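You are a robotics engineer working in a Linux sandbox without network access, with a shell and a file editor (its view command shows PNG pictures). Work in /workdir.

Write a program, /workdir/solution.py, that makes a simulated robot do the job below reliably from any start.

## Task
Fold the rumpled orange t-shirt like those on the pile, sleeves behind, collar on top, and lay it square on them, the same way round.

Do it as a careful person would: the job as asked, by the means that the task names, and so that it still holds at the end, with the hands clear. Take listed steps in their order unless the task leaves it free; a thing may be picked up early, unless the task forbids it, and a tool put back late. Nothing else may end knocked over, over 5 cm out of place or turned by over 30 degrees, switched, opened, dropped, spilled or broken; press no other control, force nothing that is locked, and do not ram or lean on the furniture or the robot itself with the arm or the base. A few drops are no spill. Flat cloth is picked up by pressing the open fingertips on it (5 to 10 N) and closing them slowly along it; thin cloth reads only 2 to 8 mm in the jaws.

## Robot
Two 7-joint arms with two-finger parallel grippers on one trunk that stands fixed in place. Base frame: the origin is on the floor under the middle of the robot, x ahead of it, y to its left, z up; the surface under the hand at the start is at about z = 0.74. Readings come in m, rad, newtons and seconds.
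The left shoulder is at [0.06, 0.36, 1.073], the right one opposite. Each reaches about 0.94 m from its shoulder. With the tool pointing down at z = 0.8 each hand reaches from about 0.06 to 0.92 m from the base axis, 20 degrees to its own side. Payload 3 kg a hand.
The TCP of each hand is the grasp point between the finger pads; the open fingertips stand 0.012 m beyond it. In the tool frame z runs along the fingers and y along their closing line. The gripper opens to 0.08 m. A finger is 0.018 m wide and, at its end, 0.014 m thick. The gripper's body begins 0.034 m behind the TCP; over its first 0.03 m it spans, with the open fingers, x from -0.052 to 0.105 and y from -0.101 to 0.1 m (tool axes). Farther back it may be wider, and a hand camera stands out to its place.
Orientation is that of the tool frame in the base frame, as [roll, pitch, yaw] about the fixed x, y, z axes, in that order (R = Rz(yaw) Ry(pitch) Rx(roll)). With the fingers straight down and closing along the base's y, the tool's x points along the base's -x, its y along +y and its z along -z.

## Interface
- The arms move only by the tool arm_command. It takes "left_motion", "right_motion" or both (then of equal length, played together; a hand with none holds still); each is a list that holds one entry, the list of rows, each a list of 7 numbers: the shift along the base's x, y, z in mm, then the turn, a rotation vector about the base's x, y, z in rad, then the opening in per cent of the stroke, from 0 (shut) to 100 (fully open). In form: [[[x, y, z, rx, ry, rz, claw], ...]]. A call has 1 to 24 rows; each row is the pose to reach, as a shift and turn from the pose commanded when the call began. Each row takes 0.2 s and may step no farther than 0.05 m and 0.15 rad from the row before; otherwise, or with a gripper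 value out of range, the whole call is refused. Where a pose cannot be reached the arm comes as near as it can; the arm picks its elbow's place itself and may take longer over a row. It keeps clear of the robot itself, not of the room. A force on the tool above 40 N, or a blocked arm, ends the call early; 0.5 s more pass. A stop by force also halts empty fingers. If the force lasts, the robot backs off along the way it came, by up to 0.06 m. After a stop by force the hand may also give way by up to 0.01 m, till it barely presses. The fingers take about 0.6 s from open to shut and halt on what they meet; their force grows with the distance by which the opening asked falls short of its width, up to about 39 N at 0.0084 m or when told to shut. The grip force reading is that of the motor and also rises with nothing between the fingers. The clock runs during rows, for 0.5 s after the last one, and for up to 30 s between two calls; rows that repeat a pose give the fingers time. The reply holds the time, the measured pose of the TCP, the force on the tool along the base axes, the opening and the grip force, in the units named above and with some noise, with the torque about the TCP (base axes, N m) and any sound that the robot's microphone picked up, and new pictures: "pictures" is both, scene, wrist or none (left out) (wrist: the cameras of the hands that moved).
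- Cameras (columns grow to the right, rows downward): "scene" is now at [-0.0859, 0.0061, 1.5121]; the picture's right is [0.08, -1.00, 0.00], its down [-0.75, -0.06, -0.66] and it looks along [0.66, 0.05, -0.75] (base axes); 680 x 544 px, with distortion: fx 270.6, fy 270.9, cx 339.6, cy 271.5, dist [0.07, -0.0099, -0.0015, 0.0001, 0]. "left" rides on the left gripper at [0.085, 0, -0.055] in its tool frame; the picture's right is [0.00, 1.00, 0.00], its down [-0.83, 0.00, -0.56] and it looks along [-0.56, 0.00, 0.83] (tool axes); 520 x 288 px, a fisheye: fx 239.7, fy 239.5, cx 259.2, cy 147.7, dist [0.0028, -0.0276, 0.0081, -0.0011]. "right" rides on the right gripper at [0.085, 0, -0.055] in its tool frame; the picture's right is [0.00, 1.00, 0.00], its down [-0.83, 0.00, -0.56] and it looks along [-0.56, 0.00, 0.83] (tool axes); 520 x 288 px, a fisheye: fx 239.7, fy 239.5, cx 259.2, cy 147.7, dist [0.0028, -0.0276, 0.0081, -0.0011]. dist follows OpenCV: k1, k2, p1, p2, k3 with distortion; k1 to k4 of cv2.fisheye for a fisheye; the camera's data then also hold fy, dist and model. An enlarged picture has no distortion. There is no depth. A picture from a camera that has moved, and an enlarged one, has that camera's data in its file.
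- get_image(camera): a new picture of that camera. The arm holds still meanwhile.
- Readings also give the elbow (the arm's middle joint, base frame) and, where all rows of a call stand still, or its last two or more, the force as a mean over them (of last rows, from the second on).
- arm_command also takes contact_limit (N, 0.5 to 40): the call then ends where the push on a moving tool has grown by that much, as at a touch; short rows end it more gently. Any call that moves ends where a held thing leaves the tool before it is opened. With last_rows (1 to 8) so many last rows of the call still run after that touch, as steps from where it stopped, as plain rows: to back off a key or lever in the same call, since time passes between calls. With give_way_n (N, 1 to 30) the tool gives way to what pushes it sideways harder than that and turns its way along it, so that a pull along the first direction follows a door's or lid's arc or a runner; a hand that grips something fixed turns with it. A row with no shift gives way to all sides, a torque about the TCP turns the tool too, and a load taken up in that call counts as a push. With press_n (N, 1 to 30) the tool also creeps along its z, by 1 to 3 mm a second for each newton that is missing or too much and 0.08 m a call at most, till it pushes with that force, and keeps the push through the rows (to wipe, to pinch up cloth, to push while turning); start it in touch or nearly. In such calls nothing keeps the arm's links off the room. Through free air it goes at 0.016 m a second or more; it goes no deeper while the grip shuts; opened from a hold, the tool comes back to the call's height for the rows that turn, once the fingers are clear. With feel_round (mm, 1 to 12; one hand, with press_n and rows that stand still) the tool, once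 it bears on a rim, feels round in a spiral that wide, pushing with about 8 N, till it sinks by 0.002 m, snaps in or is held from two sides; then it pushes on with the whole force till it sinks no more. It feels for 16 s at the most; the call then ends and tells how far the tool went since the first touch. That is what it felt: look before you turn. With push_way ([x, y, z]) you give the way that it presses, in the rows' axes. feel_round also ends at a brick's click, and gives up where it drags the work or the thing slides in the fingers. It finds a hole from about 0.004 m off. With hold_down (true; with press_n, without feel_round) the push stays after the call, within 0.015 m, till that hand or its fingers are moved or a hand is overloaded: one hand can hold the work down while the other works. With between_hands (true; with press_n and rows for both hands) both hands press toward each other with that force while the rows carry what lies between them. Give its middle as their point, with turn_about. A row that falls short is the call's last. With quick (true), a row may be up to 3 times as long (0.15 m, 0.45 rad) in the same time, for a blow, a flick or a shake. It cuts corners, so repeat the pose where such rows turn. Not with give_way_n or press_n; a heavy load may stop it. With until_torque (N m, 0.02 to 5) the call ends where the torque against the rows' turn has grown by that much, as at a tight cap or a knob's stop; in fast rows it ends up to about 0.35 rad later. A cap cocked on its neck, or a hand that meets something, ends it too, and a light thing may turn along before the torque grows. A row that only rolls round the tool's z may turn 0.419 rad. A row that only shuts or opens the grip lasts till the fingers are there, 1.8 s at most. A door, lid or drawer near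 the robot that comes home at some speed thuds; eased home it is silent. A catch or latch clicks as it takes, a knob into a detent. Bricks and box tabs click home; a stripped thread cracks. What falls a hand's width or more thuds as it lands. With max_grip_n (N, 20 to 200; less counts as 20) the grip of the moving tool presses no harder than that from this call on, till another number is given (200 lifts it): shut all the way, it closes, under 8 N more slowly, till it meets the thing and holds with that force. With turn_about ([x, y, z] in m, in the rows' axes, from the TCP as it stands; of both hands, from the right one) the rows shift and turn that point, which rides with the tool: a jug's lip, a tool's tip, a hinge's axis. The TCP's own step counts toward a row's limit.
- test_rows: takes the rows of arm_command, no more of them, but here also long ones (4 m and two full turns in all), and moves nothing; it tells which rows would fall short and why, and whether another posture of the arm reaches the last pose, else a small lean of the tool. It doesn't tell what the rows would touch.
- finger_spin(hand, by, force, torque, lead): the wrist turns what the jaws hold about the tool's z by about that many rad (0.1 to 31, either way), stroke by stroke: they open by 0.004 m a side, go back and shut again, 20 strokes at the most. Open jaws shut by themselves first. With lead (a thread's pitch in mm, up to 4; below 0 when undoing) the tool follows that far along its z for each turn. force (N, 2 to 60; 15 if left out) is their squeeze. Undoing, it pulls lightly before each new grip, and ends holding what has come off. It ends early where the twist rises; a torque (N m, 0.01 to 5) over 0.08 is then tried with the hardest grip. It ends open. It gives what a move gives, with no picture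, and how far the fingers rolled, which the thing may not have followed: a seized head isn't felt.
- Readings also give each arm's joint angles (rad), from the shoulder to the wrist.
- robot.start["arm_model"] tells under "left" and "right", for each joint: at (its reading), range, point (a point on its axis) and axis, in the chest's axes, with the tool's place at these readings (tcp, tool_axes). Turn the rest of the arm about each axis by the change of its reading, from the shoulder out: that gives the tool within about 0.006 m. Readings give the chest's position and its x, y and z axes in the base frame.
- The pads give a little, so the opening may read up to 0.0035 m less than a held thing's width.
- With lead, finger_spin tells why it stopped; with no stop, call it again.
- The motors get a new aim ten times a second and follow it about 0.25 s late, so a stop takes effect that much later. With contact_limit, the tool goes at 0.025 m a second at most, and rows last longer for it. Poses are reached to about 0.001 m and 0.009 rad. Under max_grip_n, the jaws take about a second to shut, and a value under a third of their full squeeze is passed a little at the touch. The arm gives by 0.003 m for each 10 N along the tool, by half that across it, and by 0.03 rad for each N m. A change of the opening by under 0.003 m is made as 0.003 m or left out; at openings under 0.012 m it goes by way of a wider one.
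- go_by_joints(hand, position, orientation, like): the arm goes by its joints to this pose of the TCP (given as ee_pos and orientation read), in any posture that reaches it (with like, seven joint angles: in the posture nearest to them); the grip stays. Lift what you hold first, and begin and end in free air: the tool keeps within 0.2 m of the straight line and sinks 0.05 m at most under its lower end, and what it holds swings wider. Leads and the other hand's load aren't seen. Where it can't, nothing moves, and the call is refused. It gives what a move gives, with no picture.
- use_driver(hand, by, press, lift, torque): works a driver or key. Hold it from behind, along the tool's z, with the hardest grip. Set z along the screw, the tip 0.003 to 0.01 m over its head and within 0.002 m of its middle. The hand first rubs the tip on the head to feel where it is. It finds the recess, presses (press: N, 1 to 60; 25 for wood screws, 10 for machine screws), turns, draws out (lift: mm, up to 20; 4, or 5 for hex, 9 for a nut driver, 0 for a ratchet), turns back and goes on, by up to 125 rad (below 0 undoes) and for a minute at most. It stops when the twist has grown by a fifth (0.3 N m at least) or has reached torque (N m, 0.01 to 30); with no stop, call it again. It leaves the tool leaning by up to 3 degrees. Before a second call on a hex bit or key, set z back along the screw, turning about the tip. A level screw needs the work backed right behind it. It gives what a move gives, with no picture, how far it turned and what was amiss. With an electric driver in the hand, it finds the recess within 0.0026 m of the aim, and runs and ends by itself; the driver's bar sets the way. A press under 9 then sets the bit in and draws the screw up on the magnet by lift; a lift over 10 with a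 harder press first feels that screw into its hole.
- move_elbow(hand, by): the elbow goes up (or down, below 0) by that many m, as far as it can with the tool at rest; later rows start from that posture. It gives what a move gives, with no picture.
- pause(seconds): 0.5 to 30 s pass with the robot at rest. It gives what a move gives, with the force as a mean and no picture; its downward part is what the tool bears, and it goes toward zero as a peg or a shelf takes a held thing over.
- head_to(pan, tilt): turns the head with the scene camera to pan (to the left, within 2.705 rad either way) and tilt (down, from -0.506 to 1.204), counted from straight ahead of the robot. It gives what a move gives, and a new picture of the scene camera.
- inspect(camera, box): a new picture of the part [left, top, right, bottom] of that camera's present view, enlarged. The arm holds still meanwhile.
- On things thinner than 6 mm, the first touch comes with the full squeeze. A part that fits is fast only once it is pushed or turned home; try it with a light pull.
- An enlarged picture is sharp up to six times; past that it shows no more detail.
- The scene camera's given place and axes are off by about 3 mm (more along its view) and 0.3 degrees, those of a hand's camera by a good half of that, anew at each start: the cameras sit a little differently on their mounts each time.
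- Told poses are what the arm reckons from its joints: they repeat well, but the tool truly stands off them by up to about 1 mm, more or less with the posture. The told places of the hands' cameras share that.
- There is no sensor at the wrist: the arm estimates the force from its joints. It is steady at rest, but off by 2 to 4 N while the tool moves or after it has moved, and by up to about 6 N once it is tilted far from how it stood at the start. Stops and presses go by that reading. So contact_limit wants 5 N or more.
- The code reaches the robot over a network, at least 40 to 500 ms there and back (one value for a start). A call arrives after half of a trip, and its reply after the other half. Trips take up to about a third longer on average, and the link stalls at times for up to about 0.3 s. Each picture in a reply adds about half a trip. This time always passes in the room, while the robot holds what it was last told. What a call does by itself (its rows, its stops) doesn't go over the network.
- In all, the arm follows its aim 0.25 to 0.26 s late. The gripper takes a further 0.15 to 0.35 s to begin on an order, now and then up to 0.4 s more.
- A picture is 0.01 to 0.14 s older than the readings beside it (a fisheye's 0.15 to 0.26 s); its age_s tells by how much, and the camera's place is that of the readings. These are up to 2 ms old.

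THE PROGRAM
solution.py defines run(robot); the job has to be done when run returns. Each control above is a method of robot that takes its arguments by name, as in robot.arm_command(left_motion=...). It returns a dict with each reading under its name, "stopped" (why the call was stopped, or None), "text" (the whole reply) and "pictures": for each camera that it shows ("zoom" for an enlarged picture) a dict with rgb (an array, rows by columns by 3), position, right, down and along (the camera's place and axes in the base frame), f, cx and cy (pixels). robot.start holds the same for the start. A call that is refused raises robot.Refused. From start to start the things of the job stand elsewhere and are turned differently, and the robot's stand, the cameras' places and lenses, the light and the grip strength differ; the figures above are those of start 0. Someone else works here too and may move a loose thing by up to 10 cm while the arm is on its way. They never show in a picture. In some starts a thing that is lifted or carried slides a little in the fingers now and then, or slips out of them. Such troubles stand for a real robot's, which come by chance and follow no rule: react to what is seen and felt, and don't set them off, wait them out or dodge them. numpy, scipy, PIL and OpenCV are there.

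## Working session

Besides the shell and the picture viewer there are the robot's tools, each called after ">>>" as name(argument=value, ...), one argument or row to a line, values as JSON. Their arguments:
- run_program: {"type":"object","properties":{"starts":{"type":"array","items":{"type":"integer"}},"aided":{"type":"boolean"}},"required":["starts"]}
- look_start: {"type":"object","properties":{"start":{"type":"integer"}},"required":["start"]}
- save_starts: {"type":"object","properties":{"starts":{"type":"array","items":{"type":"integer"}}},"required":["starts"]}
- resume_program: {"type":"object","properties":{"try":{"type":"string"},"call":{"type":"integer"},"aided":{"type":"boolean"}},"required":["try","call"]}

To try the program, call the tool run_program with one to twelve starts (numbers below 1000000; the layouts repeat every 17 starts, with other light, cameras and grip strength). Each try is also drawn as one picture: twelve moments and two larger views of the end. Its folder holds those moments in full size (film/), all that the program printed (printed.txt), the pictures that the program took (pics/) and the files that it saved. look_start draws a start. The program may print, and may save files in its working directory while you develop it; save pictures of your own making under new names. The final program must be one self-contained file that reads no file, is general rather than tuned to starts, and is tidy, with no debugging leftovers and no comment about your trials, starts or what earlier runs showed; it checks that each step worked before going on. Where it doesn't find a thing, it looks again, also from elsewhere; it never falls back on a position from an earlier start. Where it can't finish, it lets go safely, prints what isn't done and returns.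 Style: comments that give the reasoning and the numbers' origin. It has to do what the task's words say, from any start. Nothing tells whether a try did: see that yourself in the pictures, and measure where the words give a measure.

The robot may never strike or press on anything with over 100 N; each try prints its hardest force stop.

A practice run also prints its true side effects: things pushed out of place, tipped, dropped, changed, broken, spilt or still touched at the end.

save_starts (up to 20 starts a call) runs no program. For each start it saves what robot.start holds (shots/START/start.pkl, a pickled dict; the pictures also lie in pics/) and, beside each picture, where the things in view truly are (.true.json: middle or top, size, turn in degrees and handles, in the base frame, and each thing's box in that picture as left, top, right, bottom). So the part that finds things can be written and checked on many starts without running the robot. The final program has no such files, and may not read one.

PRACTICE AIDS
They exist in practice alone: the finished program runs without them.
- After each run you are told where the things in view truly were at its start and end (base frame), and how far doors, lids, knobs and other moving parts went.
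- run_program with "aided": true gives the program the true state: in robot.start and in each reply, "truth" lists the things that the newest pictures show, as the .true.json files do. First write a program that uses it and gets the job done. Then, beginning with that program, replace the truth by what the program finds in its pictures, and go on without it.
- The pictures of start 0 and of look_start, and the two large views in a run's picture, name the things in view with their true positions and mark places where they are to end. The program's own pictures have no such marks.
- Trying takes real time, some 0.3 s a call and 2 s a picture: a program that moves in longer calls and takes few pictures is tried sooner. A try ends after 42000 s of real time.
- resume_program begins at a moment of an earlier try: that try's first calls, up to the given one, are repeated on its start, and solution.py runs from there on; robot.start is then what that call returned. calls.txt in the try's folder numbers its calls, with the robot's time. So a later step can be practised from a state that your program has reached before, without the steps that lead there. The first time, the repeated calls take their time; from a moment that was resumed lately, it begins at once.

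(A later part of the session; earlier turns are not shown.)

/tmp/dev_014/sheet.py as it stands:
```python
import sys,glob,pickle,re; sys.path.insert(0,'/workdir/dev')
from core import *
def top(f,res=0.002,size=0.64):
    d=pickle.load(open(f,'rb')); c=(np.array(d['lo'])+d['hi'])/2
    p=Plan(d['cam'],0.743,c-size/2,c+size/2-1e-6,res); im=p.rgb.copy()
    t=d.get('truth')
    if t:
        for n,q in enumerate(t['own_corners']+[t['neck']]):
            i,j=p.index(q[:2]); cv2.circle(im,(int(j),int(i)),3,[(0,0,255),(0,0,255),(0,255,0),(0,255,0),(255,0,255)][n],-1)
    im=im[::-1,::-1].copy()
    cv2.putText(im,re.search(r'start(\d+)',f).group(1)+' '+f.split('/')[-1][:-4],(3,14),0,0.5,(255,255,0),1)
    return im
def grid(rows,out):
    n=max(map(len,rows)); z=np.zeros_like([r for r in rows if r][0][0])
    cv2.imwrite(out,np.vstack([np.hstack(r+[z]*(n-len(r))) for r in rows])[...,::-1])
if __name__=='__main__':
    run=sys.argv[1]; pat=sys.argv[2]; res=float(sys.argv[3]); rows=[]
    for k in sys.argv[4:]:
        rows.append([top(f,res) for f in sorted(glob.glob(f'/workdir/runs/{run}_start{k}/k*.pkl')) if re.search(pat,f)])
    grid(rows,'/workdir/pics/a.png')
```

```bash
cd /workdir/dev; cat c_hands.py
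```

```text
# ---------------------------------------------------------------- the workplace

def choose_site(table, pile):
    """Where the flat shirt is to lie: a frame at its collar, with v toward the hem."""
    x, y, angle = (g.ravel() for g in np.meshgrid(table.near + np.arange(-0.005, 0.3, 0.01), np.arange(-0.15, 0.4, 0.01),
                                                  np.arange(-0.6, 0.61, 0.1)))

    def place(u, v):
        return np.stack([x + v * np.cos(angle) - u * np.sin(angle), y + v * np.sin(angle) + u * np.cos(angle)], -1)

    def over(excess):
        return np.maximum(excess, 0)

    cost = 0.15 * abs(angle) + 0.1 * abs(y) + 0.1 * x
    for u, v in CUT:
        room = table.room(place(u, LENGTH - v))
        cost += 0.2 * over(0.03 - room) + 10 * over(-0.005 - room) + 10 * over(0.05 - pile.beyond(place(u, LENGTH - v)))
    for hand in HANDS:
        def stretch(u, v):
            return np.linalg.norm(place(SIDE[hand] * u, v) - shoulder(hand)[:2], axis=1)

        # The hands work at the collar, shoulders and sleeves, and out to the hem and a little beyond.
        for u, v in ((0.07, 0.02), (0.125, 0.05), (0.26, 0.08)):
            cost += 10 * over(CRAMPED + 0.015 - stretch(u, v))
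        cost += 3 * over(stretch(0.125, 0.48) - 0.89) + over(stretch(0.14, 0.42) - 0.76) + 2 * over(stretch(-0.045, 0.11) - 0.76)
        cost += 10 * over(place(SIDE[hand] * 0.14, 0.42)[:, 0] + 0.15 - table.far)
        # A hand at a sleeve's tip spans 0.1 m to the side.
        beside = place(SIDE[hand] * 0.35, 0.11)
        cost += 1 * over(0.02 - pile.beyond(beside)) + 10 * over(beside[:, 1] + 0.04 - table.left)
    best = np.argmin(cost)
    DEV("site", x[best].round(3), y[best].round(3), angle[best].round(2), cost[best].round(3))  #DEV
    return Frame(np.array([x[best], y[best]]), float(angle[best]))


class Grip(NamedTuple):
    """A hand's pose with its open fingertips on the table, and the way into the cloth along its jaws."""
    pose: Pose
    inward: np.ndarray
    cost: float


class Worker:
    """Looking at the table, and picking up and putting down cloth."""

    def __init__(self, robot):
        self.arms = Arms(robot)
        self.eyes = Eyes(robot)
        self.table = find_table(self.eyes.scene)
        self.top = TOLD_TOP
        self.pile = None
        self.site = None

    def above(self, xy, height):
        """The TCP's place with the fingertips so high over the table."""
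        return at(xy, self.top + TIP + height)

    def park(self, hands=HANDS, first=()):
        """Raises the hands out of the scene camera's view, well away from the walls."""
        arms = self.arms
        aside = {"left": min(0.38, self.table.left - 0.17), "right": -0.38}
        last = {**arms.pose, **(first[-1] if first else {})}
        rise = {h: arms.aim(h, at(last[h].pos, max(last[h].pos[2], self.top + 0.16)), claw=last[h].claw) for h in hands}
        parked = {h: arms.aim(h, [0.55, aside[h], self.top + 0.36], -SIDE[h] * 0.5, 45) for h in hands}
        if first or any(dist(parked[h].pos, arms.pose[h].pos) > 0.02 for h in hands):
            arms.move(*first, rise, parked)
        for hand in hands:
            arms.untwist(hand)

    # ------------------------------------------------------------ looking

    def survey(self):
        self.park()
        for pan in (-0.3, 0.3, None):
            wide = self.overview()
            piles = [s for s in wide.shapes() if s.print_centre() is not None and s.fill() > 0.88]
            if piles:
                break
            if pan is None:
                raise GiveUp("no pile of folded shirts is in view")
            self.eyes.turn(pan)
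        self.table = find_table(wide.cam)
        self.feel_table(wide)
        self.pile = self.measure_folded(piles[0].centre, self.top + 0.04)
        self.park(["right"])
        # A hand's camera is near and well mounted, so its view of the print corrects the scene camera.
        seen = self.eyes.enlarged(self.pile.top, self.pile.print_at - 0.1, self.pile.print_at + 0.1).shapes()
        if seen and seen[0].print_centre() is not None:
            self.eyes.offset += at(self.pile.print_at - seen[0].print_centre(), 0)
        self.site = choose_site(self.table, self.pile)
        DEV("survey", np.round(self.table, 3), self.top, self.eyes.offset.round(4))  #DEV

    def feel_table(self, wide):
        """Touches a bare spot, as gently as cloth is pressed, to learn the table's height."""
        bare = ndimage.distance_transform_edt(~wide.orange) * wide.cell > 0.14
        bare &= (self.table.room(wide.xy) > 0.16) & (np.linalg.norm(wide.xy - shoulder("left")[:2], axis=-1) > CRAMPED + 0.05)
        spots = wide.xy[bare]
        xy = spots[np.argmin(np.linalg.norm(spots - (0.55, 0.25), axis=1))]
        arms = self.arms
        arms.move({"left": arms.aim("left", self.above(xy, 0.15))}, {"left": arms.aim("left", self.above(xy, 0.025))})
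        for _ in range(3):
            self.press(["left"], 8, 10)
            if arms.force("left") > 5:
                self.top = arms.pose["left"].pos[2] - TIP
                return self.park(["left"])
        raise GiveUp("the table isn't where it was told to be")

    def overview(self):
        t = self.table
        return Plan(self.eyes.take("scene"), self.top + 0.003, (t.near - 0.04, t.right), (t.far - 0.015, t.left), 0.004)

    def follow_pile(self, cam):
        """Notices from its print whether someone has moved the pile."""
        pile = self.pile
        plan = Plan(cam, pile.top, pile.print_at - 0.2, pile.print_at + 0.2, 0.003)
        pale = ndimage.binary_closing(ndimage.binary_fill_holes(plan.orange) & ~plan.orange, iterations=3)
        labels, count = ndimage.label(pale)
        patches = [plan.xy[labels == k] for k in range(1, count + 1)]
        shifts = [p.mean(0) - pile.print_at for p in patches if len(p) * plan.cell**2 > 2 * PRINT_RADIUS**2]
        shift = min(shifts, key=np.linalg.norm, default=np.zeros(2))
        if 0.015 < np.linalg.norm(shift) < 0.13:
            DEV("PILE MOVED", shift)  #DEV
            self.pile = pile._replace(frame=pile.frame._replace(origin=pile.frame.origin + shift), print_at=pile.print_at + shift)
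            self.site = choose_site(self.table, self.pile)

    def beside_pile(self, plan):
        """The cells that the pile neither covers nor hides from this camera."""
        eye, corners = plan.cam["position"], self.pile.corners(0.012)
        cast = eye[:2] + (corners - eye[:2]) * (eye[2] - plan.z) / (eye[2] - self.pile.top)
        return ~plan.inside(np.vstack([corners, cast]))

    def look(self):
        """The shirt's outline on the table."""
        for pan in (-0.3, 0.3, None):
            wide = self.overview()
            self.follow_pile(wide.cam)
            shapes = wide.shapes(self.beside_pile(wide))
            if shapes:
                plan = self.eyes.enlarged(wide.z, shapes[0].points.min(0) - 0.04, shapes[0].points.max(0) + 0.04)
                shapes = plan.shapes(self.beside_pile(plan) & (self.table.room(plan.xy) > -0.04))
            if shapes:
                KEEP("look", cam=plan.cam, lo=plan.low, hi=plan.xy[-1, -1], site=tuple(self.site))  #DEV
                return shapes[0]
            if pan is not None:
                self.eyes.turn(pan)
        raise GiveUp("the shirt isn't on the table")

    def viewpoints(self, hand, xy, z, asides=(0.0,)):
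        """Poses with the hand's camera 0.38 m over a point, or so far aside of that; none if out of reach."""
        now = self.arms.pose[hand].yaw
        options = [(math.inf, [])]
        for yaw in now + np.arange(-3.6, 3.7, 0.2):
            for slant in (0.0, 0.2, 0.4):
                # The part of the view that the fingers leave free looks 0.42 rad off the tool's axis.
                pose = Pose(np.zeros(3), yaw, -way(yaw) * (0.42 - slant), 100)
                pos = at(xy - way(yaw) * 0.38 * math.tan(slant), z + 0.38) - pose.rotation().apply([0.085, 0, -0.055])
                poses = [pose.shifted(pos + at(normal(way(yaw)) * aside, 0)) for aside in asides]
                if all(reaches(hand, p.pos, p.lean) and wrist_room(hand, p.pos, yaw) > 0.3 and self.table.clears(p)
                       and dist(p.pos[:2], shoulder(hand)[:2]) > CRAMPED for p in poses):
                    options.append((abs(yaw - now) + 6 * slant, poses))
        return min(options, key=lambda o: o[0])[1]

    def look_down(self, hand, xy, z, asides=(0.0,)):
        poses = self.viewpoints(hand, xy, z, asides)
        if not poses:
            raise Mishap("a hand's camera can't be brought over the cloth")
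        cams = []
        for pose in poses:
            # The repeated pose lets the arm settle, since the picture is older than the reading.
            self.arms.move({hand: pose}, {hand: pose})
            cams.append(self.eyes.take(hand))
        return cams

    def measure_folded(self, xy, top):
        """Measures a folded shirt near xy from two sides; the parallax of its print gives its height."""
        cams = self.look_down("right", xy, top, (-0.05, 0.05))
        KEEP("folded", cam=cams[0], cams=cams, lo=xy - 0.2, hi=xy + 0.2)  #DEV

        def nearest(shapes):
            shape = min(shapes, key=lambda s: dist(s.centre, xy), default=None)
            if shape is None or shape.print_centre() is None:
                raise Mishap("no print shows on top of the folded shirt")
            return shape

        eyes = np.array([cam["position"] for cam in cams])
        rays = [nearest(Plan(cam, top, xy - 0.22, xy + 0.22).shapes()).print_centre() - cam["position"][:2] for cam in cams]
        scale = (eyes[1] - eyes[0])[:2] @ (rays[0] - rays[1]) / dist(*rays)**2
        top = eyes[:, 2].mean() - scale * (eyes[:, 2].mean() - top)
        plans = [Plan(cam, top, xy - 0.22, xy + 0.22) for cam in cams]
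        shape = nearest(plans[0].shapes(ndimage.binary_fill_holes(plans[1].orange)))
        frame, size = shape.box()
        # The print lies toward the fold, so the collar is at the other end.
        print_at = shape.print_centre()
        frame = frame._replace(angle=min(frame.angle + np.arange(4) * math.pi / 2,
                                         key=lambda a: way(a) @ (print_at - frame.origin)))
        frame = frame._replace(angle=wrap(frame.angle))
        size = np.ptp(frame.own(shape.rim), axis=0)
        DEV("folded", frame.origin.round(3), round(math.degrees(frame.angle), 1), size.round(3), "top", round(top, 3), "print", frame.own(print_at).round(3), "fill", round(shape.area / np.prod(size), 3), _PILE[0])  #DEV
        return Folded(frame, size, float(top), print_at, shape)

    # ------------------------------------------------------------ handling cloth

    def grips(self, hand, spot, turn=0.0, askew=1.6, rise=0.0, claw=45, splay=0.0):
        """The ways for a hand to pinch at a spot, best first.

        The jaws close toward the cloth, one fingertip on it and one just off its edge; at most
        `askew` rad off that line where reach or walls demand it. The wrist keeps room for `turn`.
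        """
        found = []
        for off in np.arange(-1.5, 1.6, 0.3):
            # Across a pointed tip, the fingers must stand farther in to find cloth under them.
            xy = spot.xy + spot.inward * (0.016 + (0.014 if spot.pointed else -0.004) * abs(math.sin(off)))
            if abs(off) > askew + 0.01 or dist(xy, shoulder(hand)[:2]) < CRAMPED - 0.02 or self.table.room(xy) < 0.005:
                continue
            closing = heading(spot.inward) + off
            for yaw in closing + (np.arange(-3, 4) + 0.5) * math.pi:
                if min(wrist_room(hand, xy, yaw), wrist_room(hand, xy, yaw + turn)) < 0.55:
                    continue
                # Only a lean about the closing line keeps both fingertips down; the camera's side has less room.
                ahead = splay or way(yaw) @ outward(hand, xy) > 0
                lean = lean_to_reach(hand, self.above(xy, rise), way(yaw) * (1 if ahead else -1),
                                     0.25 - splay if ahead else 0.6, way(yaw) * splay)
                if lean is None:
                    continue
                size = np.linalg.norm(lean)
                pose = Pose(self.above(xy, rise + TIP * (math.cos(size) - 1) + HALF_FINGER * math.sin(size)), yaw, lean, claw)
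                if self.table.clears(pose) and self.clears_pile(pose):
                    cost = abs(off) + 2 * size + 0.1 * abs(yaw + turn + SIDE[hand] * 0.7)
                    found.append(Grip(pose, way(closing) * math.cos(off), cost))
        return sorted(found, key=lambda g: g.cost)

    def clears_pile(self, pose):
        """The underside of the gripper's body is hardly higher over the table than the pile is."""
        under = pose.body()[::2]
        rim = np.vstack([np.linspace(a, b, 8) for a in under for b in under])
        return not ((self.pile.beyond(rim[:, :2]) < 0.005) & (rim[:, 2] < self.pile.top)).any()

    def grip_pair(self, spots, turn=0.0, splay=0.0, **options):
        """The best grips of both hands at two spots, the left hand at the left one; None if there are none."""
        spots = sorted(spots, key=lambda s: -s.xy[1])
        lefts, rights = (self.grips(hand, spot, turn, splay=lean, **options) for hand, spot, lean in zip(HANDS, spots, (splay, 0.0)))
        pairs = sorted(((a, b) for a in lefts for b in rights), key=lambda p: p[0].cost + p[1].cost)
        return next((dict(zip(HANDS, pair)) for pair in pairs if apart(pair[0].pose, pair[1].pose)), None)

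    def press(self, hands, force, rows=4):
        self.arms.move({**{h: self.arms.pose[h] for h in hands}, "rows": rows}, press_n=force, push_way=[0, 0, -1])

    def pinch(self, grips, thick=0.003):
        """Takes hold of the cloth. A hand that comes up empty tries once more, farther in."""
        if not grips:
            raise Mishap("the cloth is out of the hands' reach")
        arms = self.arms
        high = {h: g.pose.shifted(UP * 0.13) for h, g in grips.items()}
        self.close_on(grips, thick, {h: arms.aim(h, p.pos, p.yaw, p.claw, p.lean) for h, p in high.items()})
        for hand, grip in grips.items():
            if not arms.holds(hand):
                DEV("   REPINCH", hand)  #DEV
                again = grip._replace(pose=grip.pose.shifted(at(grip.inward * 0.008, 0)))
                self.close_on({hand: again}, thick, {hand: again.pose.shifted(UP * (thick + 0.025)), "rows": 4})
        self.check_held(grips)

    def close_on(self, grips, thick, approach):
        """Presses the open fingertips on the cloth with 8 N and closes them along it."""
        arms = self.arms

        def over(height):
            return {h: g.pose.shifted(UP * height) for h, g in grips.items()}

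        arms.move(approach, over(thick + 0.025), {**over(thick + 0.004), "rows": 2})
        self.press(grips, 8)
        if min(arms.force(h) for h in grips) < 5:
            self.press(grips, 8)
        felt = {h: arms.pose[h].pos[2] - g.pose.pos[2] for h, g in grips.items()}
        DEV("   thickness", {h: round(1000 * float(v), 1) for h, v in felt.items()}, {h: round(float(g.cost), 2) for h, g in grips.items()})  #DEV
        # Jaws that shut while they bear on the bare table jam, so there the push is taken off first.
        ready = {h: arms.pose[h].shifted(UP * (0.003 if felt[h] < 0.0007 else 0)) for h in grips}
        # Going inward while closing, the outer finger does most of the travel and the cloth stays put.
        shut = {h: ready[h].shifted(at(g.inward * 0.009, 0))._replace(claw=0) for h, g in grips.items()}
        arms.move(*([ready] if min(felt.values()) < 0.0007 else []), {**shut, "rows": 4}, {**shut, "rows": 3})

    def carry(self, *stages):
        """Moves with cloth in the jaws, and checks that it is still there."""
        self.arms.move(*stages)
        self.check_held([h for h in HANDS if h in stages[-1]])

    def check_held(self, hands):
        if not all(self.arms.holds(h) for h in hands):
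            raise Mishap("the cloth isn't in the jaws")

    def let_go(self, hands, claw=35, sweep=(0.0, 0.0)):
        """Opens just wide enough to free the cloth, waits for the fingers, and parks."""
        opened = {h: self.arms.pose[h].shifted(UP * 0.0025)._replace(claw=claw) for h in hands}
        away = {h: p.shifted(at(sweep, 0.02)) for h, p in opened.items()}
        self.park(hands, [opened, {**opened, "rows": 4}, {**away, "rows": 2}])
```

```bash
cd /workdir/dev; cat d_job.py; echo -------; cat xbase.py x2.py v.py
```

```text
# ---------------------------------------------------------------- the job

BITE = 0.034         # cloth that a pinch gathers from the edge: the 16 mm inset and half of the opening
AXLE = 0.07          # a dragged packet turns about a point this far behind its middle


class Job(Worker):
    rounds = 9

    # ------------------------------------------------------------ unfolding

    def spread_out(self):
        """Gets the shirt flat and face down at the site, collar toward the robot."""
        done, failed = [], []
        while True:
            shape = self.look()
            flat = shape.flat_frame()
            face_up = flat is not None and shape.print_centre() is not None
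            if flat is not None and not face_up and self.at_site(flat):
                return shape, flat
            self.rounds -= 1
            if self.rounds < 0:
                raise GiveUp("the shirt could not be spread out")
            turned_over = face_up and self.at_site(flat)
            kind, grips, turn = ("rope", None, 0) if turned_over else self.choose_hold(shape, done, failed)
            DEV("HOLD", kind, round(turn, 2), "face up" if turned_over else "")  #DEV
            try:
                if grips:
                    self.pinch(grips, 0.004 if kind == "hem" else 0.008)
                    self.lay_flat(kind, turn)
                elif turned_over:
                    # The wearer's left side must come to the right hand, and that is where a rope's held end goes.
                    self.lay_rope(self.sleeve(shape, flat, -1))
                else:
                    # After a failure, another side of the cloth is tried.
                    self.lay_rope(self.true_tip(shape, way(2.0 * (failed.count("rope") // 2))))
                done, failed = done + [kind], []
            except Mishap as mishap:
                DEV("MISHAP", mishap)  #DEV
                failed.append(kind)
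                if self.recover():
                    done, failed = done + ["rope"], []

    def at_site(self, frame):
        return abs(wrap(frame.angle - self.site.angle - math.pi)) < 0.3 and dist(frame.place([0, LENGTH]), self.site.origin) < 0.07

    def choose_hold(self, shape, done, failed):
        """The best two-handed hold that the outline offers, its grips and the turn that squares it; else a rope."""
        across = normal(way(self.site.angle))
        ends = [shape.tip(across), shape.tip(-across)]
        holds = [("hem", shape.hem_corners() if done[-3:] != ["hem"] * 3 else None)]
        if done[-1:] == ["rope"]:
            holds.append(("ends", ends))
        elif done[-1:] == ["ends"] or done[-2:] == ["ends", "sleeves"]:
            # The ends were a sleeve and the opposite hem corner. The other sleeve hung lowest and now lies
            # farthest out; of the two ends, its fellow is the one farther from it.
            far = shape.tip(way(self.site.angle))
            holds.append(("sleeves", [far, max(ends, key=lambda end: dist(end.xy, far.xy))]))
        for kind, spots in holds:
            if spots is None or failed.count(kind) > 1:
                continue
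            line = unit(spots[0].xy - spots[1].xy)
            turn = wrap(heading(across) - heading(line if line[1] > 0 else -line))
            # With one hand behind the other, the arms would meet.
            grips = self.grip_pair(spots, turn) if abs(line[1]) > 0.3 else None
            if grips:
                return kind, grips, turn
        return "rope", None, 0

    def true_tip(self, shape, toward):
        """The cloth's tip on one side. The scene camera casts high folds over it, so a hand's camera looks too."""
        plan = shape.plan
        xy = shape.tip(toward).xy - toward * 0.05
        hand = next((h for h in HANDS if self.viewpoints(h, xy, self.top)), None)
        if hand is None:
            return shape.tip(toward)
        cam = self.look_down(hand, xy, self.top)[0]
        KEEP("tip", cam=cam, lo=xy - 0.2, hi=xy + 0.2)  #DEV
        top_view = Plan(cam, plan.z, plan.low, plan.xy[-1, -1] + plan.cell / 2)
        unseen = ~top_view.seen | (np.linalg.norm(plan.xy - xy, axis=-1) > 0.14)
        return (plan.shapes(shape.mask & (top_view.orange | unseen)) or [shape])[0].tip(toward)

    def lay_rope(self, spot, rise=0.0):
        """Hangs the shirt from one point and lays it out in a line, which puts the point farthest from it at the other end."""
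        options = [(grip.cost + (0.5 if hand == "right" else 0), hand, grip)
                   for hand in HANDS for grip in self.grips(hand, spot, rise=rise)[:1]]
        if not options:
            raise Mishap("the cloth's tip is out of reach")
        _, hand, grip = min(options, key=lambda o: o[0])
        DEV("ROPE", hand, spot.xy.round(3), spot.inward.round(2))  #DEV
        self.park([h for h in HANDS if h != hand])
        self.pinch({hand: grip}, 0.01)
        self.trail(hand)

    def trail(self, hand):
        """Lays what one hand holds across the site, the held end to the right. It hangs about 0.5 m long."""
        arms = self.arms
        now = arms.pose[hand].pos
        self.carry({hand: arms.aim(hand, at(now, max(now[2], self.top + 0.15)))})
        start = next((u for u in np.arange(0.28, 0, -0.02) if in_reach(hand, self.above(self.site.place([u, 0.15]), 0.53))), 0)
        path = [(start, 0.53), (start - 0.06, 0.42), (-0.17, 0.05), (-0.23, 0.02)]
        self.carry(*({hand: arms.aim(hand, self.above(self.site.place([u, 0.15]), height))} for u, height in path))
        self.let_go([hand])

    def lay_flat(self, kind, turn):
        """Hangs the shirt between both hands and draws it out on the site, so that friction smooths it."""
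        arms, site = self.arms, self.site
        yaw = {h: arms.pose[h].yaw + turn for h in HANDS}
        width = dist(arms.pose["left"].pos, arms.pose["right"].pos)

        def line(v, height, lean=(0.0, 0.0)):
            return {h: arms.aim(h, self.above(site.place([SIDE[h] * width / 2, v]), height), yaw[h], lean=lean) for h in HANDS}

        def out_to(v, height):
            lines = [line(v - back, height) for back in np.arange(0, 0.15, 0.01)]
            return next((poses for poses in lines if all(in_reach(h, poses[h].pos) for h in HANDS)), lines[-1])

        self.carry({h: arms.aim(h, arms.pose[h].pos + UP * 0.12) for h in HANDS})
        # Each path starts with the lower end just free and slants down, dragging it some 5 cm.
        if kind == "hem":
            back = -way(site.angle)
            path = [line(0.15, 0.46), line(-0.06, 0.44, back * 0.5), line(0.35, 0.06), line(LENGTH - 0.024, 0.012)]
        else:
            self.carry(line(0.25, 0.42))
            width = 0.56
            arms.try_move({**line(0.25, 0.42), "step": 0.01}, contact_limit=6)
            self.check_held(HANDS)
            width = dist(arms.pose["left"].pos, arms.pose["right"].pos) - 0.012
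            path = [line(0.25, 0.42), out_to(0.47, 0.38), line(0.14, 0.05), line(0.09, 0.012)]
        self.carry(*path)
        self.let_go(HANDS)

    def recover(self):
        """Parks the hands after a miss, slip or stop; tells whether cloth that still hung was laid as a rope."""
        arms = self.arms
        hanging = [h for h in HANDS if arms.holds(h) and arms.pose[h].pos[2] > self.top + 0.1][:1]
        try:
            self.let_go([h for h in HANDS if h not in hanging])
            if hanging:
                self.trail(hanging[0])
        except Mishap:
            self.free_hands()
            return False
        return bool(hanging)

    def free_hands(self):
        """Opens and parks one hand at a time, so that neither is in the other's way."""
        for hand in 2 * sorted(HANDS, key=lambda h: -self.arms.pose[h].pos[2]):
            try:
                self.let_go([hand])
            except Mishap:
                self.arms.untwist(hand)

    # ------------------------------------------------------------ folding

    @staticmethod
    def sleeve(shape, frame, side):
        """The outermost point of a sleeve; side is the sign of u, so 1 on the robot's right."""
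        uv = frame.own(shape.rim) * [side, 1]
        best = np.argmax(np.where(uv[:, 1] > 0.18, uv[:, 0], -1))
        return Spot(shape.rim[best], -side * normal(way(frame.angle)))

    def fold_in(self, hand, spot, frame, lying, line, arch):
        """Carries the side's edge from a spot to the mirror image of where it lay flat; the side follows it."""
        arms = self.arms
        grips = self.grips(hand, spot, askew=0.9)
        self.pinch(grips and {hand: grips[0]})
        u, v = frame.own(lying.xy)
        start, end = arms.pose[hand].pos[:2], frame.place([math.copysign(1, u) * (2 * line - (abs(u) - BITE)), v])
        arc = [self.above(start + (end - start) * (1 - math.cos(t)) / 2, 0.003 + 0.003 * t + arch * dist(start, end) * math.sin(t))
               for t in np.linspace(0, math.pi, 8)[1:]]
        self.carry(*({hand: arms.aim(hand, pos)} for pos in arc))
        self.let_go([hand])
        return self.look()

    def fold_sides(self, flat, frame):
        """Folds both sides onto the back, each first at the hem and then by its sleeve; returns the strip's outline."""
        shape = flat
        for hand in HANDS:
            side = -SIDE[hand]
            edge = shape.edge(frame, side, VAR["hem_v"])
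            shape = self.fold_in(hand, edge, frame, edge, VAR["hem_line"], 0.5)
            shape = self.fold_in(hand, self.sleeve(shape, frame, side), frame, self.sleeve(flat, frame, side), VAR["line"], 0.33)
        for side in (-1, 1):  #DEV
            DEV("side", side, [round(float(abs(frame.own(shape.edge(frame, side, v).xy)[0])), 3) for v in (0.02, 0.06, 0.1, 0.15, 0.2, 0.25, 0.3, 0.35, 0.385)])  #DEV
        return shape

    def fold_in_half(self, strip, frame):
        """Lifts the collar end, which draws the hem nearer, and lays it over onto the hem."""
        arms = self.arms
        axis = Frame(frame.place([0, LENGTH]), frame.angle + math.pi)
        uv = axis.own(strip.rim)
        end = uv[uv[:, 1] < 0.07, 0]
        middle = (end.min() + end.max()) / 2
        # The hands stand just outside the collar's rib, on the shoulders.
        spots = [Spot(axis.place([u, uv[abs(uv[:, 0] - u) < 0.005, 1].min()]), way(axis.angle), False)
                 for u in (middle + 0.072, middle - 0.072)]
        self.pinch(self.grip_pair(spots, askew=0.3), 0.007)
        held = {h: axis.own(arms.pose[h].pos[:2]) for h in HANDS}
        start = (held["left"] + held["right"]) / 2

        def line(u, v, height, lean=(0.0, 0.0)):
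            return {h: arms.aim(h, self.above(axis.place(held[h] - start + [u + SIDE[h] * VAR["spread"], v]), height), lean=lean) for h in HANDS}

        self.carry(line(start[0], start[1] + 0.02, 0.1), line(*start, VAR["lift"]), line(*start, VAR["lift"]))
        u, hem = self.find_hem(axis, start[1])
        # The shoulders end flush with the hem, so the fold comes halfway along the cloth between them.
        land = hem - BITE + VAR["land"]
        radius = (NECK_BASE[1] - 0.01) / 2 - BITE
        fold = land - radius
        DEV("half", start.round(3), "hem", round(u, 3), round(hem, 3), "fold", round(fold, 3))  #DEV
        arc = [line(u, fold + radius * math.sin(t), 0.02 + 0.13 * math.cos(t), -way(axis.angle) * VAR["lean"] * math.sin(t))
               for t in np.linspace(0, math.pi / 2, 5)[1:]]
        self.carry(line(u, min(start[1], fold), 0.15), *arc)
        self.let_go(HANDS, sweep=way(axis.angle) * VAR["sweep"])
        return axis.place([u, hem - 0.105])

    def find_hem(self, axis, v):
        """The middle of the hem's edge, as the hands' cameras see it past the hanging strip."""
        centre = axis.place([0, v + 0.27])
        plans = [Plan(self.eyes.take(h), self.top + 0.008, centre - 0.22, centre + 0.22) for h in HANDS]
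        KEEP("hem", cam=plans[0].cam, cams=[p.cam for p in plans], lo=centre - 0.22, hi=centre + 0.22)  #DEV
        within = (abs(axis.own(plans[0].xy) - [0, v + 0.27]) < [0.16, 0.17]).all(-1)
        shapes = plans[0].shapes(within & plans[1].orange)
        if not shapes:
            raise Mishap("the hem isn't where it should be")
        uv = axis.own(shapes[0].rim)
        near_end = uv[uv[:, 1] > uv[:, 1].max() - 0.06]
        u = (near_end[:, 0].min() + near_end[:, 0].max()) / 2
        return u, float(np.median(near_end[abs(near_end[:, 0] - u) < 0.075, 1]))

    # ------------------------------------------------------------ placing

    def draw_onto_pile(self, packet):
        """Draws the packet by its right edge, which keeps the sleeves shut in.

        It follows the hand like a trailer. The hand takes it so far from the edge's middle that
        the axle's path is a circular arc which ends square to the pile, and goes ahead of the axle.
        """
        arms, pile, hand = self.arms, self.pile, "right"
        turn = wrap(pile.frame.angle - packet.frame.angle)
        slant = wrap(heading(packet.frame.origin - pile.frame.origin) - turn / 2 - packet.frame.angle - math.pi / 2)
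        edge = packet.shape.edge(packet.frame, -1, float(np.clip(0.07 * math.tan(slant), -0.035, 0.035)))
        grips = self.grips(hand, edge, turn, askew=0.3, claw=60)
        self.pinch(grips and {hand: grips[0]}, 0.013)
        yaw = arms.pose[hand].yaw
        held = packet.frame.own(arms.pose[hand].pos[:2])
        axle = -unit(held) * AXLE
        ends = [f.place(axle) for f in (packet.frame, pile.frame)]
        ways = [unit(f.place(held) - f.origin) * dist(*ends) for f in (packet.frame, pile.frame)]
        curve = interpolate.CubicHermiteSpline([0, 1], ends, ways)
        shares = np.linspace(0, 1, 21)
        aheads = np.array([unit(d) for d in curve(shares, 1)])
        path = curve(shares) + aheads * (dist(held, axle) + VAR["past"] * shares[:, None])
        gone = np.r_[0, np.cumsum(np.linalg.norm(np.diff(path, axis=0), axis=1))]
        # The hand stays low, except while the drooping corners must clear the pile's edge.
        H = VAR["high"]
        heights = np.interp(gone[-1] - gone, [0, 0.06, 0.11, 0.19, 0.27, 0.34], [0.02, 0.04, H, H, 0.01, -0.015])
        heights = np.minimum(heights + pile.top - self.top, 0.012 + gone)
        DEV("drag", round(slant, 2), held.round(3), round(gone[-1], 3))  #DEV
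        stages = []
        for xy, height, ahead, run in list(zip(path, heights, aheads, gone))[1:]:
            # The fingers lean back along the cloth, so that its edge isn't bent up. Near the shoulder the wrist can't.
            room = np.interp(dist(xy, shoulder(hand)[:2]), [0.3, 0.42], [0.1, 0.55])
            lean = normal(way(packet.frame.angle + wrap(heading(ahead) - heading(aheads[0])))) * min(room, 2.5 * run)
            stages.append({hand: arms.aim(hand, self.above(xy, height), yaw + wrap(heading(ahead) - heading(aheads[0])), lean=lean)})
        self.carry(*stages)
        self.let_go([hand], 45)

    def do(self):
        self.survey()
        shape, frame = self.spread_out()
        DEV("FLAT", self.arms.reading["t"])  #DEV
        strip = self.fold_sides(shape, frame)
        xy = self.fold_in_half(strip, frame)
        self.look()
        self.pile = self.measure_folded(self.pile.frame.origin, self.pile.top)
        packet = self.measure_folded(xy, self.top + 0.02)
        self.draw_onto_pile(packet)
        KEEP("end", cam=self.eyes.enlarged(self.pile.top, self.pile.frame.origin - 0.2, self.pile.frame.origin + 0.2).cam)  #DEV
        self.measure_folded(self.pile.frame.origin, self.pile.top + 0.02)
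        self.park(["right"])


VAR = {}


def VARY(k):  #DEV
    return dict(high=(0.06, 0.075, 0.09)[k % 3], spread=(0.0, 0.004)[k % 2], hem_v=(0.035, 0.055)[k // 2 % 2])  #DEV


def run(robot):
    k = layout(robot)  #DEV
    VAR.update(lift=0.24, land=0.018, lean=0.35, sweep=0.03, past=0.026, hem_v=0.05, hem_line=0.084, line=0.09, spread=0.0, high=0.075)  #DEV
    VAR.update(VARY(k))  #DEV
    DEV(k, VAR)  #DEV
    job = Job(robot)
    try:
        job.do()
    except (Mishap, GiveUp) as reason:
        print("Not done:", reason)
        DEV("NOT DONE", reason)  #DEV
        job.free_hands()
-------


def quick(robot):
    """A job without the survey (resume experiments)."""
    job = Job(robot)
    job.top = 0.7403
    job.park()
    job.eyes.take("scene")
    xy, yaw, _ = _PILE[0][0]; DEV(_PILE[0])
    f = Frame(np.array(xy), math.radians(yaw + 90))
    job.pile = Folded(f, np.array([0.177, 0.213]), 0.778, f.place([0, -0.058]), None)
    job.site = choose_site(job.table, job.pile)
    return job


def snap(job, name, lo=(0.25, -0.35), hi=(0.85, 0.35), z=0.9):
    cam = job.eyes.enlarged(z, np.array(lo), np.array(hi)).cam
    KEEP(name, cam=cam, lo=np.array(lo), hi=np.array(hi))


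def finish(job, name="end"):
    c = job.pile.frame.origin
    job.park()
    KEEP("raw", cam=job.eyes.enlarged(0.79, c - 0.15, c + 0.15).cam)
    cam = job.look_down("right", c, 0.8)[0]
    KEEP("folded", cam=cam, lo=c - 0.2, hi=c + 0.2)
    job.park()


def arc(start, length, turn):
    return Frame(start.origin + normal(way(start.angle + turn / 2)) * length * np.sinc(turn / 2 / math.pi), start.angle + turn)


def slide(job, goal, side):
    arms, hand, start = job.arms, "right", job.pile.frame
    length = dist(start.origin, goal.origin)
    curve = interpolate.CubicHermiteSpline([0, 1], [start.origin, goal.origin], [side * normal(way(f.angle)) * length for f in (start, goal)])
    half = 0.0945
    v = side * 0.08**2 * wrap(goal.angle - start.angle) / length
    lean = 0.15 if side > 0 else 0.45

    def pose(share, back=0.0, height=0.0):
        f = Frame(curve(share), heading(-side * normal(curve(share, 1))))
        xy = f.place([-side * (half + 0.012 + back), v])
        return {hand: Pose(job.above(xy, 0.003 + TIP * (math.cos(lean) - 1) + HALF_FINGER * math.sin(lean) + height), f.angle + math.pi / 2, side * normal(way(f.angle)) * lean, 100)}
    arms.move(pose(0, 0.025, 0.15), pose(0, 0.025, 0.03), {**pose(0, 0.025), "rows": 2})
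    arms.move({**pose(0), "step": 0.012}, *({**pose(s), "step": 0.02} for s in np.linspace(0, 1, 9)[1:]), pose(1), pose(1, 0.025), pose(1, 0.025, 0.12))
    job.pile = job.pile._replace(frame=goal, print_at=goal.place(start.own(job.pile.print_at)))
    job.park([hand])
    job.eyes.take("scene")
    DEV("slid", goal, _PILE[0])


def two_hands(job, pk, size, end):
    """end=-1: fold end, +1: collar end"""
    arms, pile = job.arms, job.pile.frame
    turn = wrap(pile.angle - pk.angle)
    spots = [Spot(pk.place([u, end * (size[1] / 2 - (0.012 if end > 0 else 0))]), -end * way(pk.angle), False) for u in (0.066, -0.066)]
    job.pinch(job.grip_pair(spots, turn, askew=0.3, claw=60, splay=0.22), 0.012)
    held = {h: pk.own(arms.pose[h].pos[:2]) for h in HANDS}
    yaw = {h: arms.pose[h].yaw for h in HANDS}
    P = job.pile.top - job.top

    def line(f, v, height, lean=0.0):
        y = {h: yaw[h] + wrap(f.angle - pk.angle) for h in HANDS}
        return {h: arms.aim(h, job.above(f.place([held[h][0], end * v]), height), y[h], lean=way(y[h]) * (0.22 if h == 'left' else 0.1) - end * way(f.angle) * lean) for h in HANDS}
    job.carry(line(pk, 0.07, 0.06), line(pk, 0.02, 0.14), line(pk, -0.03, 0.2), line(pk, -0.03, 0.27))
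    stages = [line(pile, -0.105, P + 0.22, 0.2), line(pile, -0.105, P + 0.195, 0.2)]
    for far in (0, 0.5):
        rows = {h + "_motion": [[[*map(float, (st[h].pos + [far, 0, 0] - arms.pose[h].pos) * 1000), *map(float, (st[h].rotation() * arms.pose[h].rotation().inv()).as_rotvec()), 0] for st in stages]] for h in HANDS}
        DEV({k: v for k, v in arms.robot.test_rows(**rows).items() if k != "truth"})
    job.carry(*stages)
    c = pile.origin
    job.carry(line(pile, -0.03, P + 0.125, 0.2), line(pile, 0.045, P + 0.06, 0.35), line(pile, 0.085, P + 0.018, 0.35))
    job.let_go(HANDS, 45, sweep=end * way(pile.angle) * 0.03)


def run(robot):
    job = quick(robot)
    pk, size = Frame(np.array([0.515, 0.136]), math.radians(-36)), (0.183, 0.204)
    try:
        EXP(job, pk, size)
    except Mishap as m:
        print(m)


def EXP(job, pk, size):
    home = job.pile.frame
    slide(job, arc(home, 0.1, -0.3), 1)
    xy, yaw, _ = _PILE[0][0]
    job.pile = job.pile._replace(frame=Frame(np.array(xy), math.radians(yaw + 90)))
    two_hands(job, pk, size, 1)
    finish(job)
    slide(job, home, -1)
    finish(job)
```

```bash
cd /workdir/dev; for f in lib.py sheet.py show.py last.py fake2.py; do echo "--- $f"; cat $f; done; ls /tmp/w | head; ls ../runs
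```

```text
--- lib.py
# offline access to the current program's perception
import os,sys,pickle,glob,re
os.chdir('/tmp/w')
src=''.join(open('/workdir/dev/'+f).read() for f in ('a_head.py','log.py','b_eyes.py','c_hands.py','d_job.py'))
exec(src,globals())
def DEV(*a):
    if VERBOSE: print(*a)
VERBOSE=True
def load(run,k,n):
    return pickle.load(open(glob.glob(f'/workdir/runs/{run}_start{k}/k{n:02d}_*.pkl')[0],'rb'))
def save(im,name='a'): cv2.imwrite(f'/workdir/pics/{name}.png',np.ascontiguousarray(im[...,::-1]))
--- sheet.py
import sys,glob,pickle,re; sys.path.insert(0,'/workdir/dev')
from lib import *
def top(f,res=0.002,size=0.64,dots=True):
    d=pickle.load(open(f,'rb')); z=0.743
    if 'lo' in d: c=(np.array(d['lo'])+d['hi'])/2
    else: c=np.array(d['pile'][0][0]); z=0.79
    if 'folded' in f and d.get('truth'): z=0.76 if d['truth']['centre'][2]<0.775 else 0.795
    p=Plan(d['cam'],z,c-size/2,c+size/2-1e-6,res); im=p.rgb.copy()
    t=d.get('truth')
    if t and dots:
        for n,q in enumerate(t['own_corners']+[t['neck']]):
            i,j=(q[:2]-p.low)/res; cv2.circle(im,(int(j),int(i)),2,[(0,0,255),(0,0,255),(0,255,0),(0,255,0),(255,0,255)][n],-1)
    if z>0.77 and d.get('pile'):
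        xy,yaw,_=d['pile'][0]; q=Frame(np.array(xy),math.radians(yaw+90)).place(mirrored([(1,1),(1,-1)])*[.189/2,.229/2])
        cv2.polylines(im,[((q-p.low)/res)[:,::-1].astype(np.int32)],True,(0,255,255),1)
    im=im[::-1,::-1].copy()
    cv2.putText(im,re.search(r'start(\d+)',f).group(1)+' '+f.split('/')[-1][:-4],(3,14),0,0.5,(255,255,0),1)
    return im
def grid(rows,out='/workdir/pics/a.png'):
    n=max(map(len,rows)); z=np.zeros_like([r for r in rows if r][0][0])
    cv2.imwrite(out,np.vstack([np.hstack(r+[z]*(n-len(r))) for r in rows])[...,::-1])
def after(run,k,mark):
    s=open(f'/workdir/runs/{run}_start{k}/full.txt').read()
    return max([int(n) for n in re.findall(r'keep (\d+)',s[:s.index(mark)])]) if mark in s else 99
if __name__=='__main__':
    # sheet.py RUN regex[@MARK] res[,size] starts...
    run=sys.argv[1]; pat,_,mark=sys.argv[2].partition('@'); a=[float(v) for v in sys.argv[3].split(',')]; rows=[]
    for k in sys.argv[4:]:
        n0=after(run,k,mark) if mark else 0
        rows.append([top(f,*a) for f in sorted(glob.glob(f'/workdir/runs/{run}_start{k}/k*.pkl')) if re.search(pat,f) and int(f.split('/')[-1][1:3])>=n0])
    grid(rows)
--- show.py
# show.py FOLDER cell_px columns [from]: plans (raw for *_raw) of all kept pictures
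import sys; sys.path.insert(0,'/workdir/dev')
from sheet import *
def raw(f,n):
    im=pickle.load(open(f,'rb'))['cam']['rgb']; k=n/max(im.shape[:2]); im=cv2.resize(im,None,fx=k,fy=k,interpolation=cv2.INTER_AREA)
    out=np.zeros((n,n,3),np.uint8); out[:im.shape[0],:im.shape[1]]=im[:n,:n]; cv2.putText(out,f.split('/')[-1][:-4],(3,14),0,0.5,(255,255,0),1); return out
def tile(f,n,size):
    return raw(f,n) if 'raw' in f else top(f,size/n,size,False)
if __name__=='__main__':
    n=int(sys.argv[2]); c=int(sys.argv[3]); size=float(sys.argv[4]) if len(sys.argv)>4 else 0.56
    fs=[f for r in sys.argv[1].split(',') for f in sorted(glob.glob(f'/workdir/runs/{r}*/k*.pkl'))[int(sys.argv[5]) if len(sys.argv)>5 else 0:]]
    ims=[tile(f,n,size) for f in fs]; grid([ims[i:i+c] for i in range(0,len(ims),c)])
    print([(f.split('/')[-1][:3],(pickle.load(open(f,'rb')).get('truth') or {}).get('top_z')) for f in fs])
--- last.py
# last.py RUN res,size starts...: flat, strip, packet, end (scene raw), end (top)
import sys; sys.path.insert(0,'/workdir/dev')
from show import *
run=sys.argv[1]; n=int(sys.argv[2]); rows=[]
for k in sys.argv[3:]:
    fs=sorted(glob.glob(f'/workdir/runs/{run}_start{k}/k*.pkl')); n0=after(run,k,'FLAT')
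    fs=[f for f in fs if int(f.split('/')[-1][1:3])>=n0]
    looks=[f for f in fs if 'look' in f]; fo=[f for f in fs if 'folded' in f]; end=[f for f in fs if 'end.' in f]
    row=[top(f,0.54/n,0.54,False) for f in looks[:1]+looks[4:5]]+[top(f,0.32/n,0.32,False) for f in fo[1:3]]+[raw(f,n) for f in end[:1]]
    rows.append(row+[np.zeros((n,n,3),np.uint8)]*(5-len(row)))
h=(len(rows)+1)//2
grid([rows[i]+(rows[i+h] if i+h<len(rows) else []) for i in range(h)])
--- fake2.py
"""Kinematic stand-in with a drawn shirt that goes through the stages."""
import sys,pickle,json,runpy,os
sys.path.insert(0,'/workdir/dev')
from fake import Fake,Refused,R
exec(open('/workdir/dev/a_head.py').read()+open('/workdir/dev/b_eyes.py').read())
NEAR={0:.285,1:.19,2:.28,3:.235,4:.44,5:.24,6:.24,7:.285,8:.24,9:.29,10:.29,11:.39,12:.29,13:.24,14:.24,15:.24,16:.19}
FULL=mirrored([(0,0),HEM_CORNER,(0.161,0.25),(0.2,0.249),SLEEVE_TIP,(0.144,0.392),SHOULDER,(0.08,0.414),NECK_BASE,(0.049,0.433),(0.034,0.425),(0.018,0.421),(0,0.42)])
RECT=lambda w,l:mirrored([(w/2,l/2),(w/2,-l/2)])
DISC=lambda r:way(np.arange(0,6.28,0.3)).T*r
class F2(Fake):
    def __init__(s,k):
        super().__init__(k); s.table=find_table(s.start['pictures']['scene']); T=s.start['truth']
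        p=[t for t in T if 'yaw' in t][0]; s.pile=Frame(np.array(p['centre'][:2]),math.radians(p['yaw']+90))
        c=np.array([t for t in T if 'neck' in t][0]['centre'][:2]); s.cloth=[(c+DISC(0.1),0.743,None)]; s.stage='heap'; s.shut={h:False for h in HANDS}; s.minfar=9
    def draw(s,cam):
        im=np.full(cam['rgb'].shape,60,np.uint8); t=s.table
        def poly(p,z,col):
            p=sampled(np.vstack([p,p[:1]]),0.004); cv2.fillPoly(im,[np.round(project(cam,np.c_[p,np.full(len(p),z)])*16).astype(np.int32)],col,cv2.LINE_AA,4)
        if cam.get('model')=='fisheye': im[:]=(170,160,140)
        else: poly(np.array([[t.near,t.right],[t.far,t.right],[t.far,t.left],[t.near,t.left]]),0.74,(170,160,140))
        O=(160,72,35)
        for z in(0.742,0.76,0.782): poly(s.pile.place(RECT(0.189,0.229)),z,O)
        poly(s.pile.place(DISC(0.044)+[0,-0.059]),0.782,(220,210,200))
        for p,z,pr in s.cloth:
            poly(p,z,O)
            if pr is not None: poly(pr+DISC(0.044),z,(220,210,200))
        return {**cam,'rgb':im}
    def cam(s,name):
        c=dict(s.start['pictures'][name])
        if name!='scene':
            r=R.from_euler('xyz',s.r[name+'_orientation'])
            c.update(position=s.r[name+'_ee_pos']+r.apply([0.085,0,-0.055]),right=r.apply([0,1,0]),down=r.apply(unit([-0.83,0,-0.56])),along=r.apply(unit([-0.56,0,0.83])))
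        return c
    def get_image(s,camera): return {'pictures':{camera:s.draw(s.cam(camera))},'stopped':None}
    def head_to(s,pan,tilt): return {**s.r,'pictures':{'scene':s.draw(s.cam('scene'))}}
    def inspect(s,camera,box):
        assert box[2]>box[0] and box[3]>box[1]
        c=s.cam(camera); k=min(680/(box[2]-box[0]+8),545/(box[3]-box[1]+8)); c.pop('dist'); c.pop('model')
        c.update(f=c['f']*k,fy=c['f']*k,cx=(c['cx']-box[0]+4)*k,cy=(c['cy']-box[1]+4)*k)
        return {'pictures':{'zoom':s.draw(c)},'stopped':None}
    def go_by_joints(s,**k): return s.r
    def arm_command(s,**kw):
        before={h:np.array(s.r[h+'_ee_pos'][:2]) for h in HANDS}
        r=super().arm_command(**kw); rel=[]
        for h in HANDS:
            if h+'_motion' in kw:
                now=kw[h+'_motion'][0][-1][6]<1
                if s.shut[h] and not now: rel.append(h)
                s.shut[h]=now
        L,Rr=before['left'],before['right']; mid=(L+Rr)/2; a=heading(L-Rr)-math.pi/2
        if s.stage=='side2' and all(s.shut.values()) and r['left_ee_pos'][2]>0.9:
            s.cloth=[(Frame(mid,a).place(RECT(0.18,0.24)+[0,0.12]),0.748,None)]
        if not rel:
            s.came=np.array(r['left_ee_pos'][:2])-L; return r
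        nxt={'heap':'rope','rope':'diag','diag':'nohem','nohem':'flat','flat':'hem1','hem1':'side1','side1':'hem2','hem2':'side2','side2':'packet','packet':'placed','placed':'placed'}[s.stage]; s.stage=nxt; print('  stage',nxt,r['t'])
        P=FULL.copy(); z=0.743; pr=None
        if nxt=='rope': P=Frame(before[rel[0]],heading(s.came)).place(DISC(1)*[0.07,0.25]-[0,0.23])
        if nxt=='diag': P[:,1]=np.maximum(P[:,1],0.2); P=Frame(mid,a+0.5).place(P-[0.06,0.2])
        if nxt=='nohem': P[:,1]=np.minimum(P[:,1],0.37); P=Frame(mid,a+math.pi).place(P-[0,0.367])
        if nxt=='flat': s.fr=Frame(mid+way(a)*0.024,a+math.pi)
        if nxt in('flat','hem1'): P=s.fr.place(P)
        if nxt in('side1','hem2'): P[:,0]=np.maximum(P[:,0],-0.092); P=s.fr.place(P)
        if nxt=='side2': P[:,0]=np.clip(P[:,0],-0.092,0.092); P=s.fr.place(P)
        if nxt=='packet': f=Frame(mid-way(a)*0.07,a); P=f.place(RECT(0.18,0.23)); z=0.76; pr=f.place([0,-0.055])
        if nxt=='placed': f=s.pile; P=f.place(RECT(0.19,0.22)); z=0.8; pr=f.place([0,-0.055])
        s.cloth=[(P,z,pr)]; return r
if __name__=='__main__':
    os.makedirs('/tmp/fk',exist_ok=True); os.chdir('/tmp/fk')
    for k in [int(a) for a in sys.argv[1:] if a.isdigit()]:
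        print('=====',k); runpy.run_path('/workdir/solution.py')['run'](F2(k)); os.system(f'cp full.txt full{k}.txt')
full.txt
002_start0
003_start0
003_start10
003_start13
003_start15
003_start8
003_start9
004_start0
004_start1
004_start10
004_start12
004_start13
004_start15
004_start2
004_start3
004_start5
004_start7
004_start8
004_start9
005_start16
006_start10
007_start10
008_start10
009_start10
010_start10
011_start10
012_start10
013_start10
014_start0
014_start1
014_start11
014_start14
014_start16
014_start2
014_start3
014_start4
014_start5
014_start6
014_start7
014_start9
015_start0
015_start1
015_start2
015_start3
015_start7
016_start0
017_start0
017_start1
017_start11
017_start14
017_start16
017_start2
017_start3
017_start4
017_start5
017_start6
017_start8
017_start9
018_start6
019_start6
020_start6
021_start6
022_start6
```

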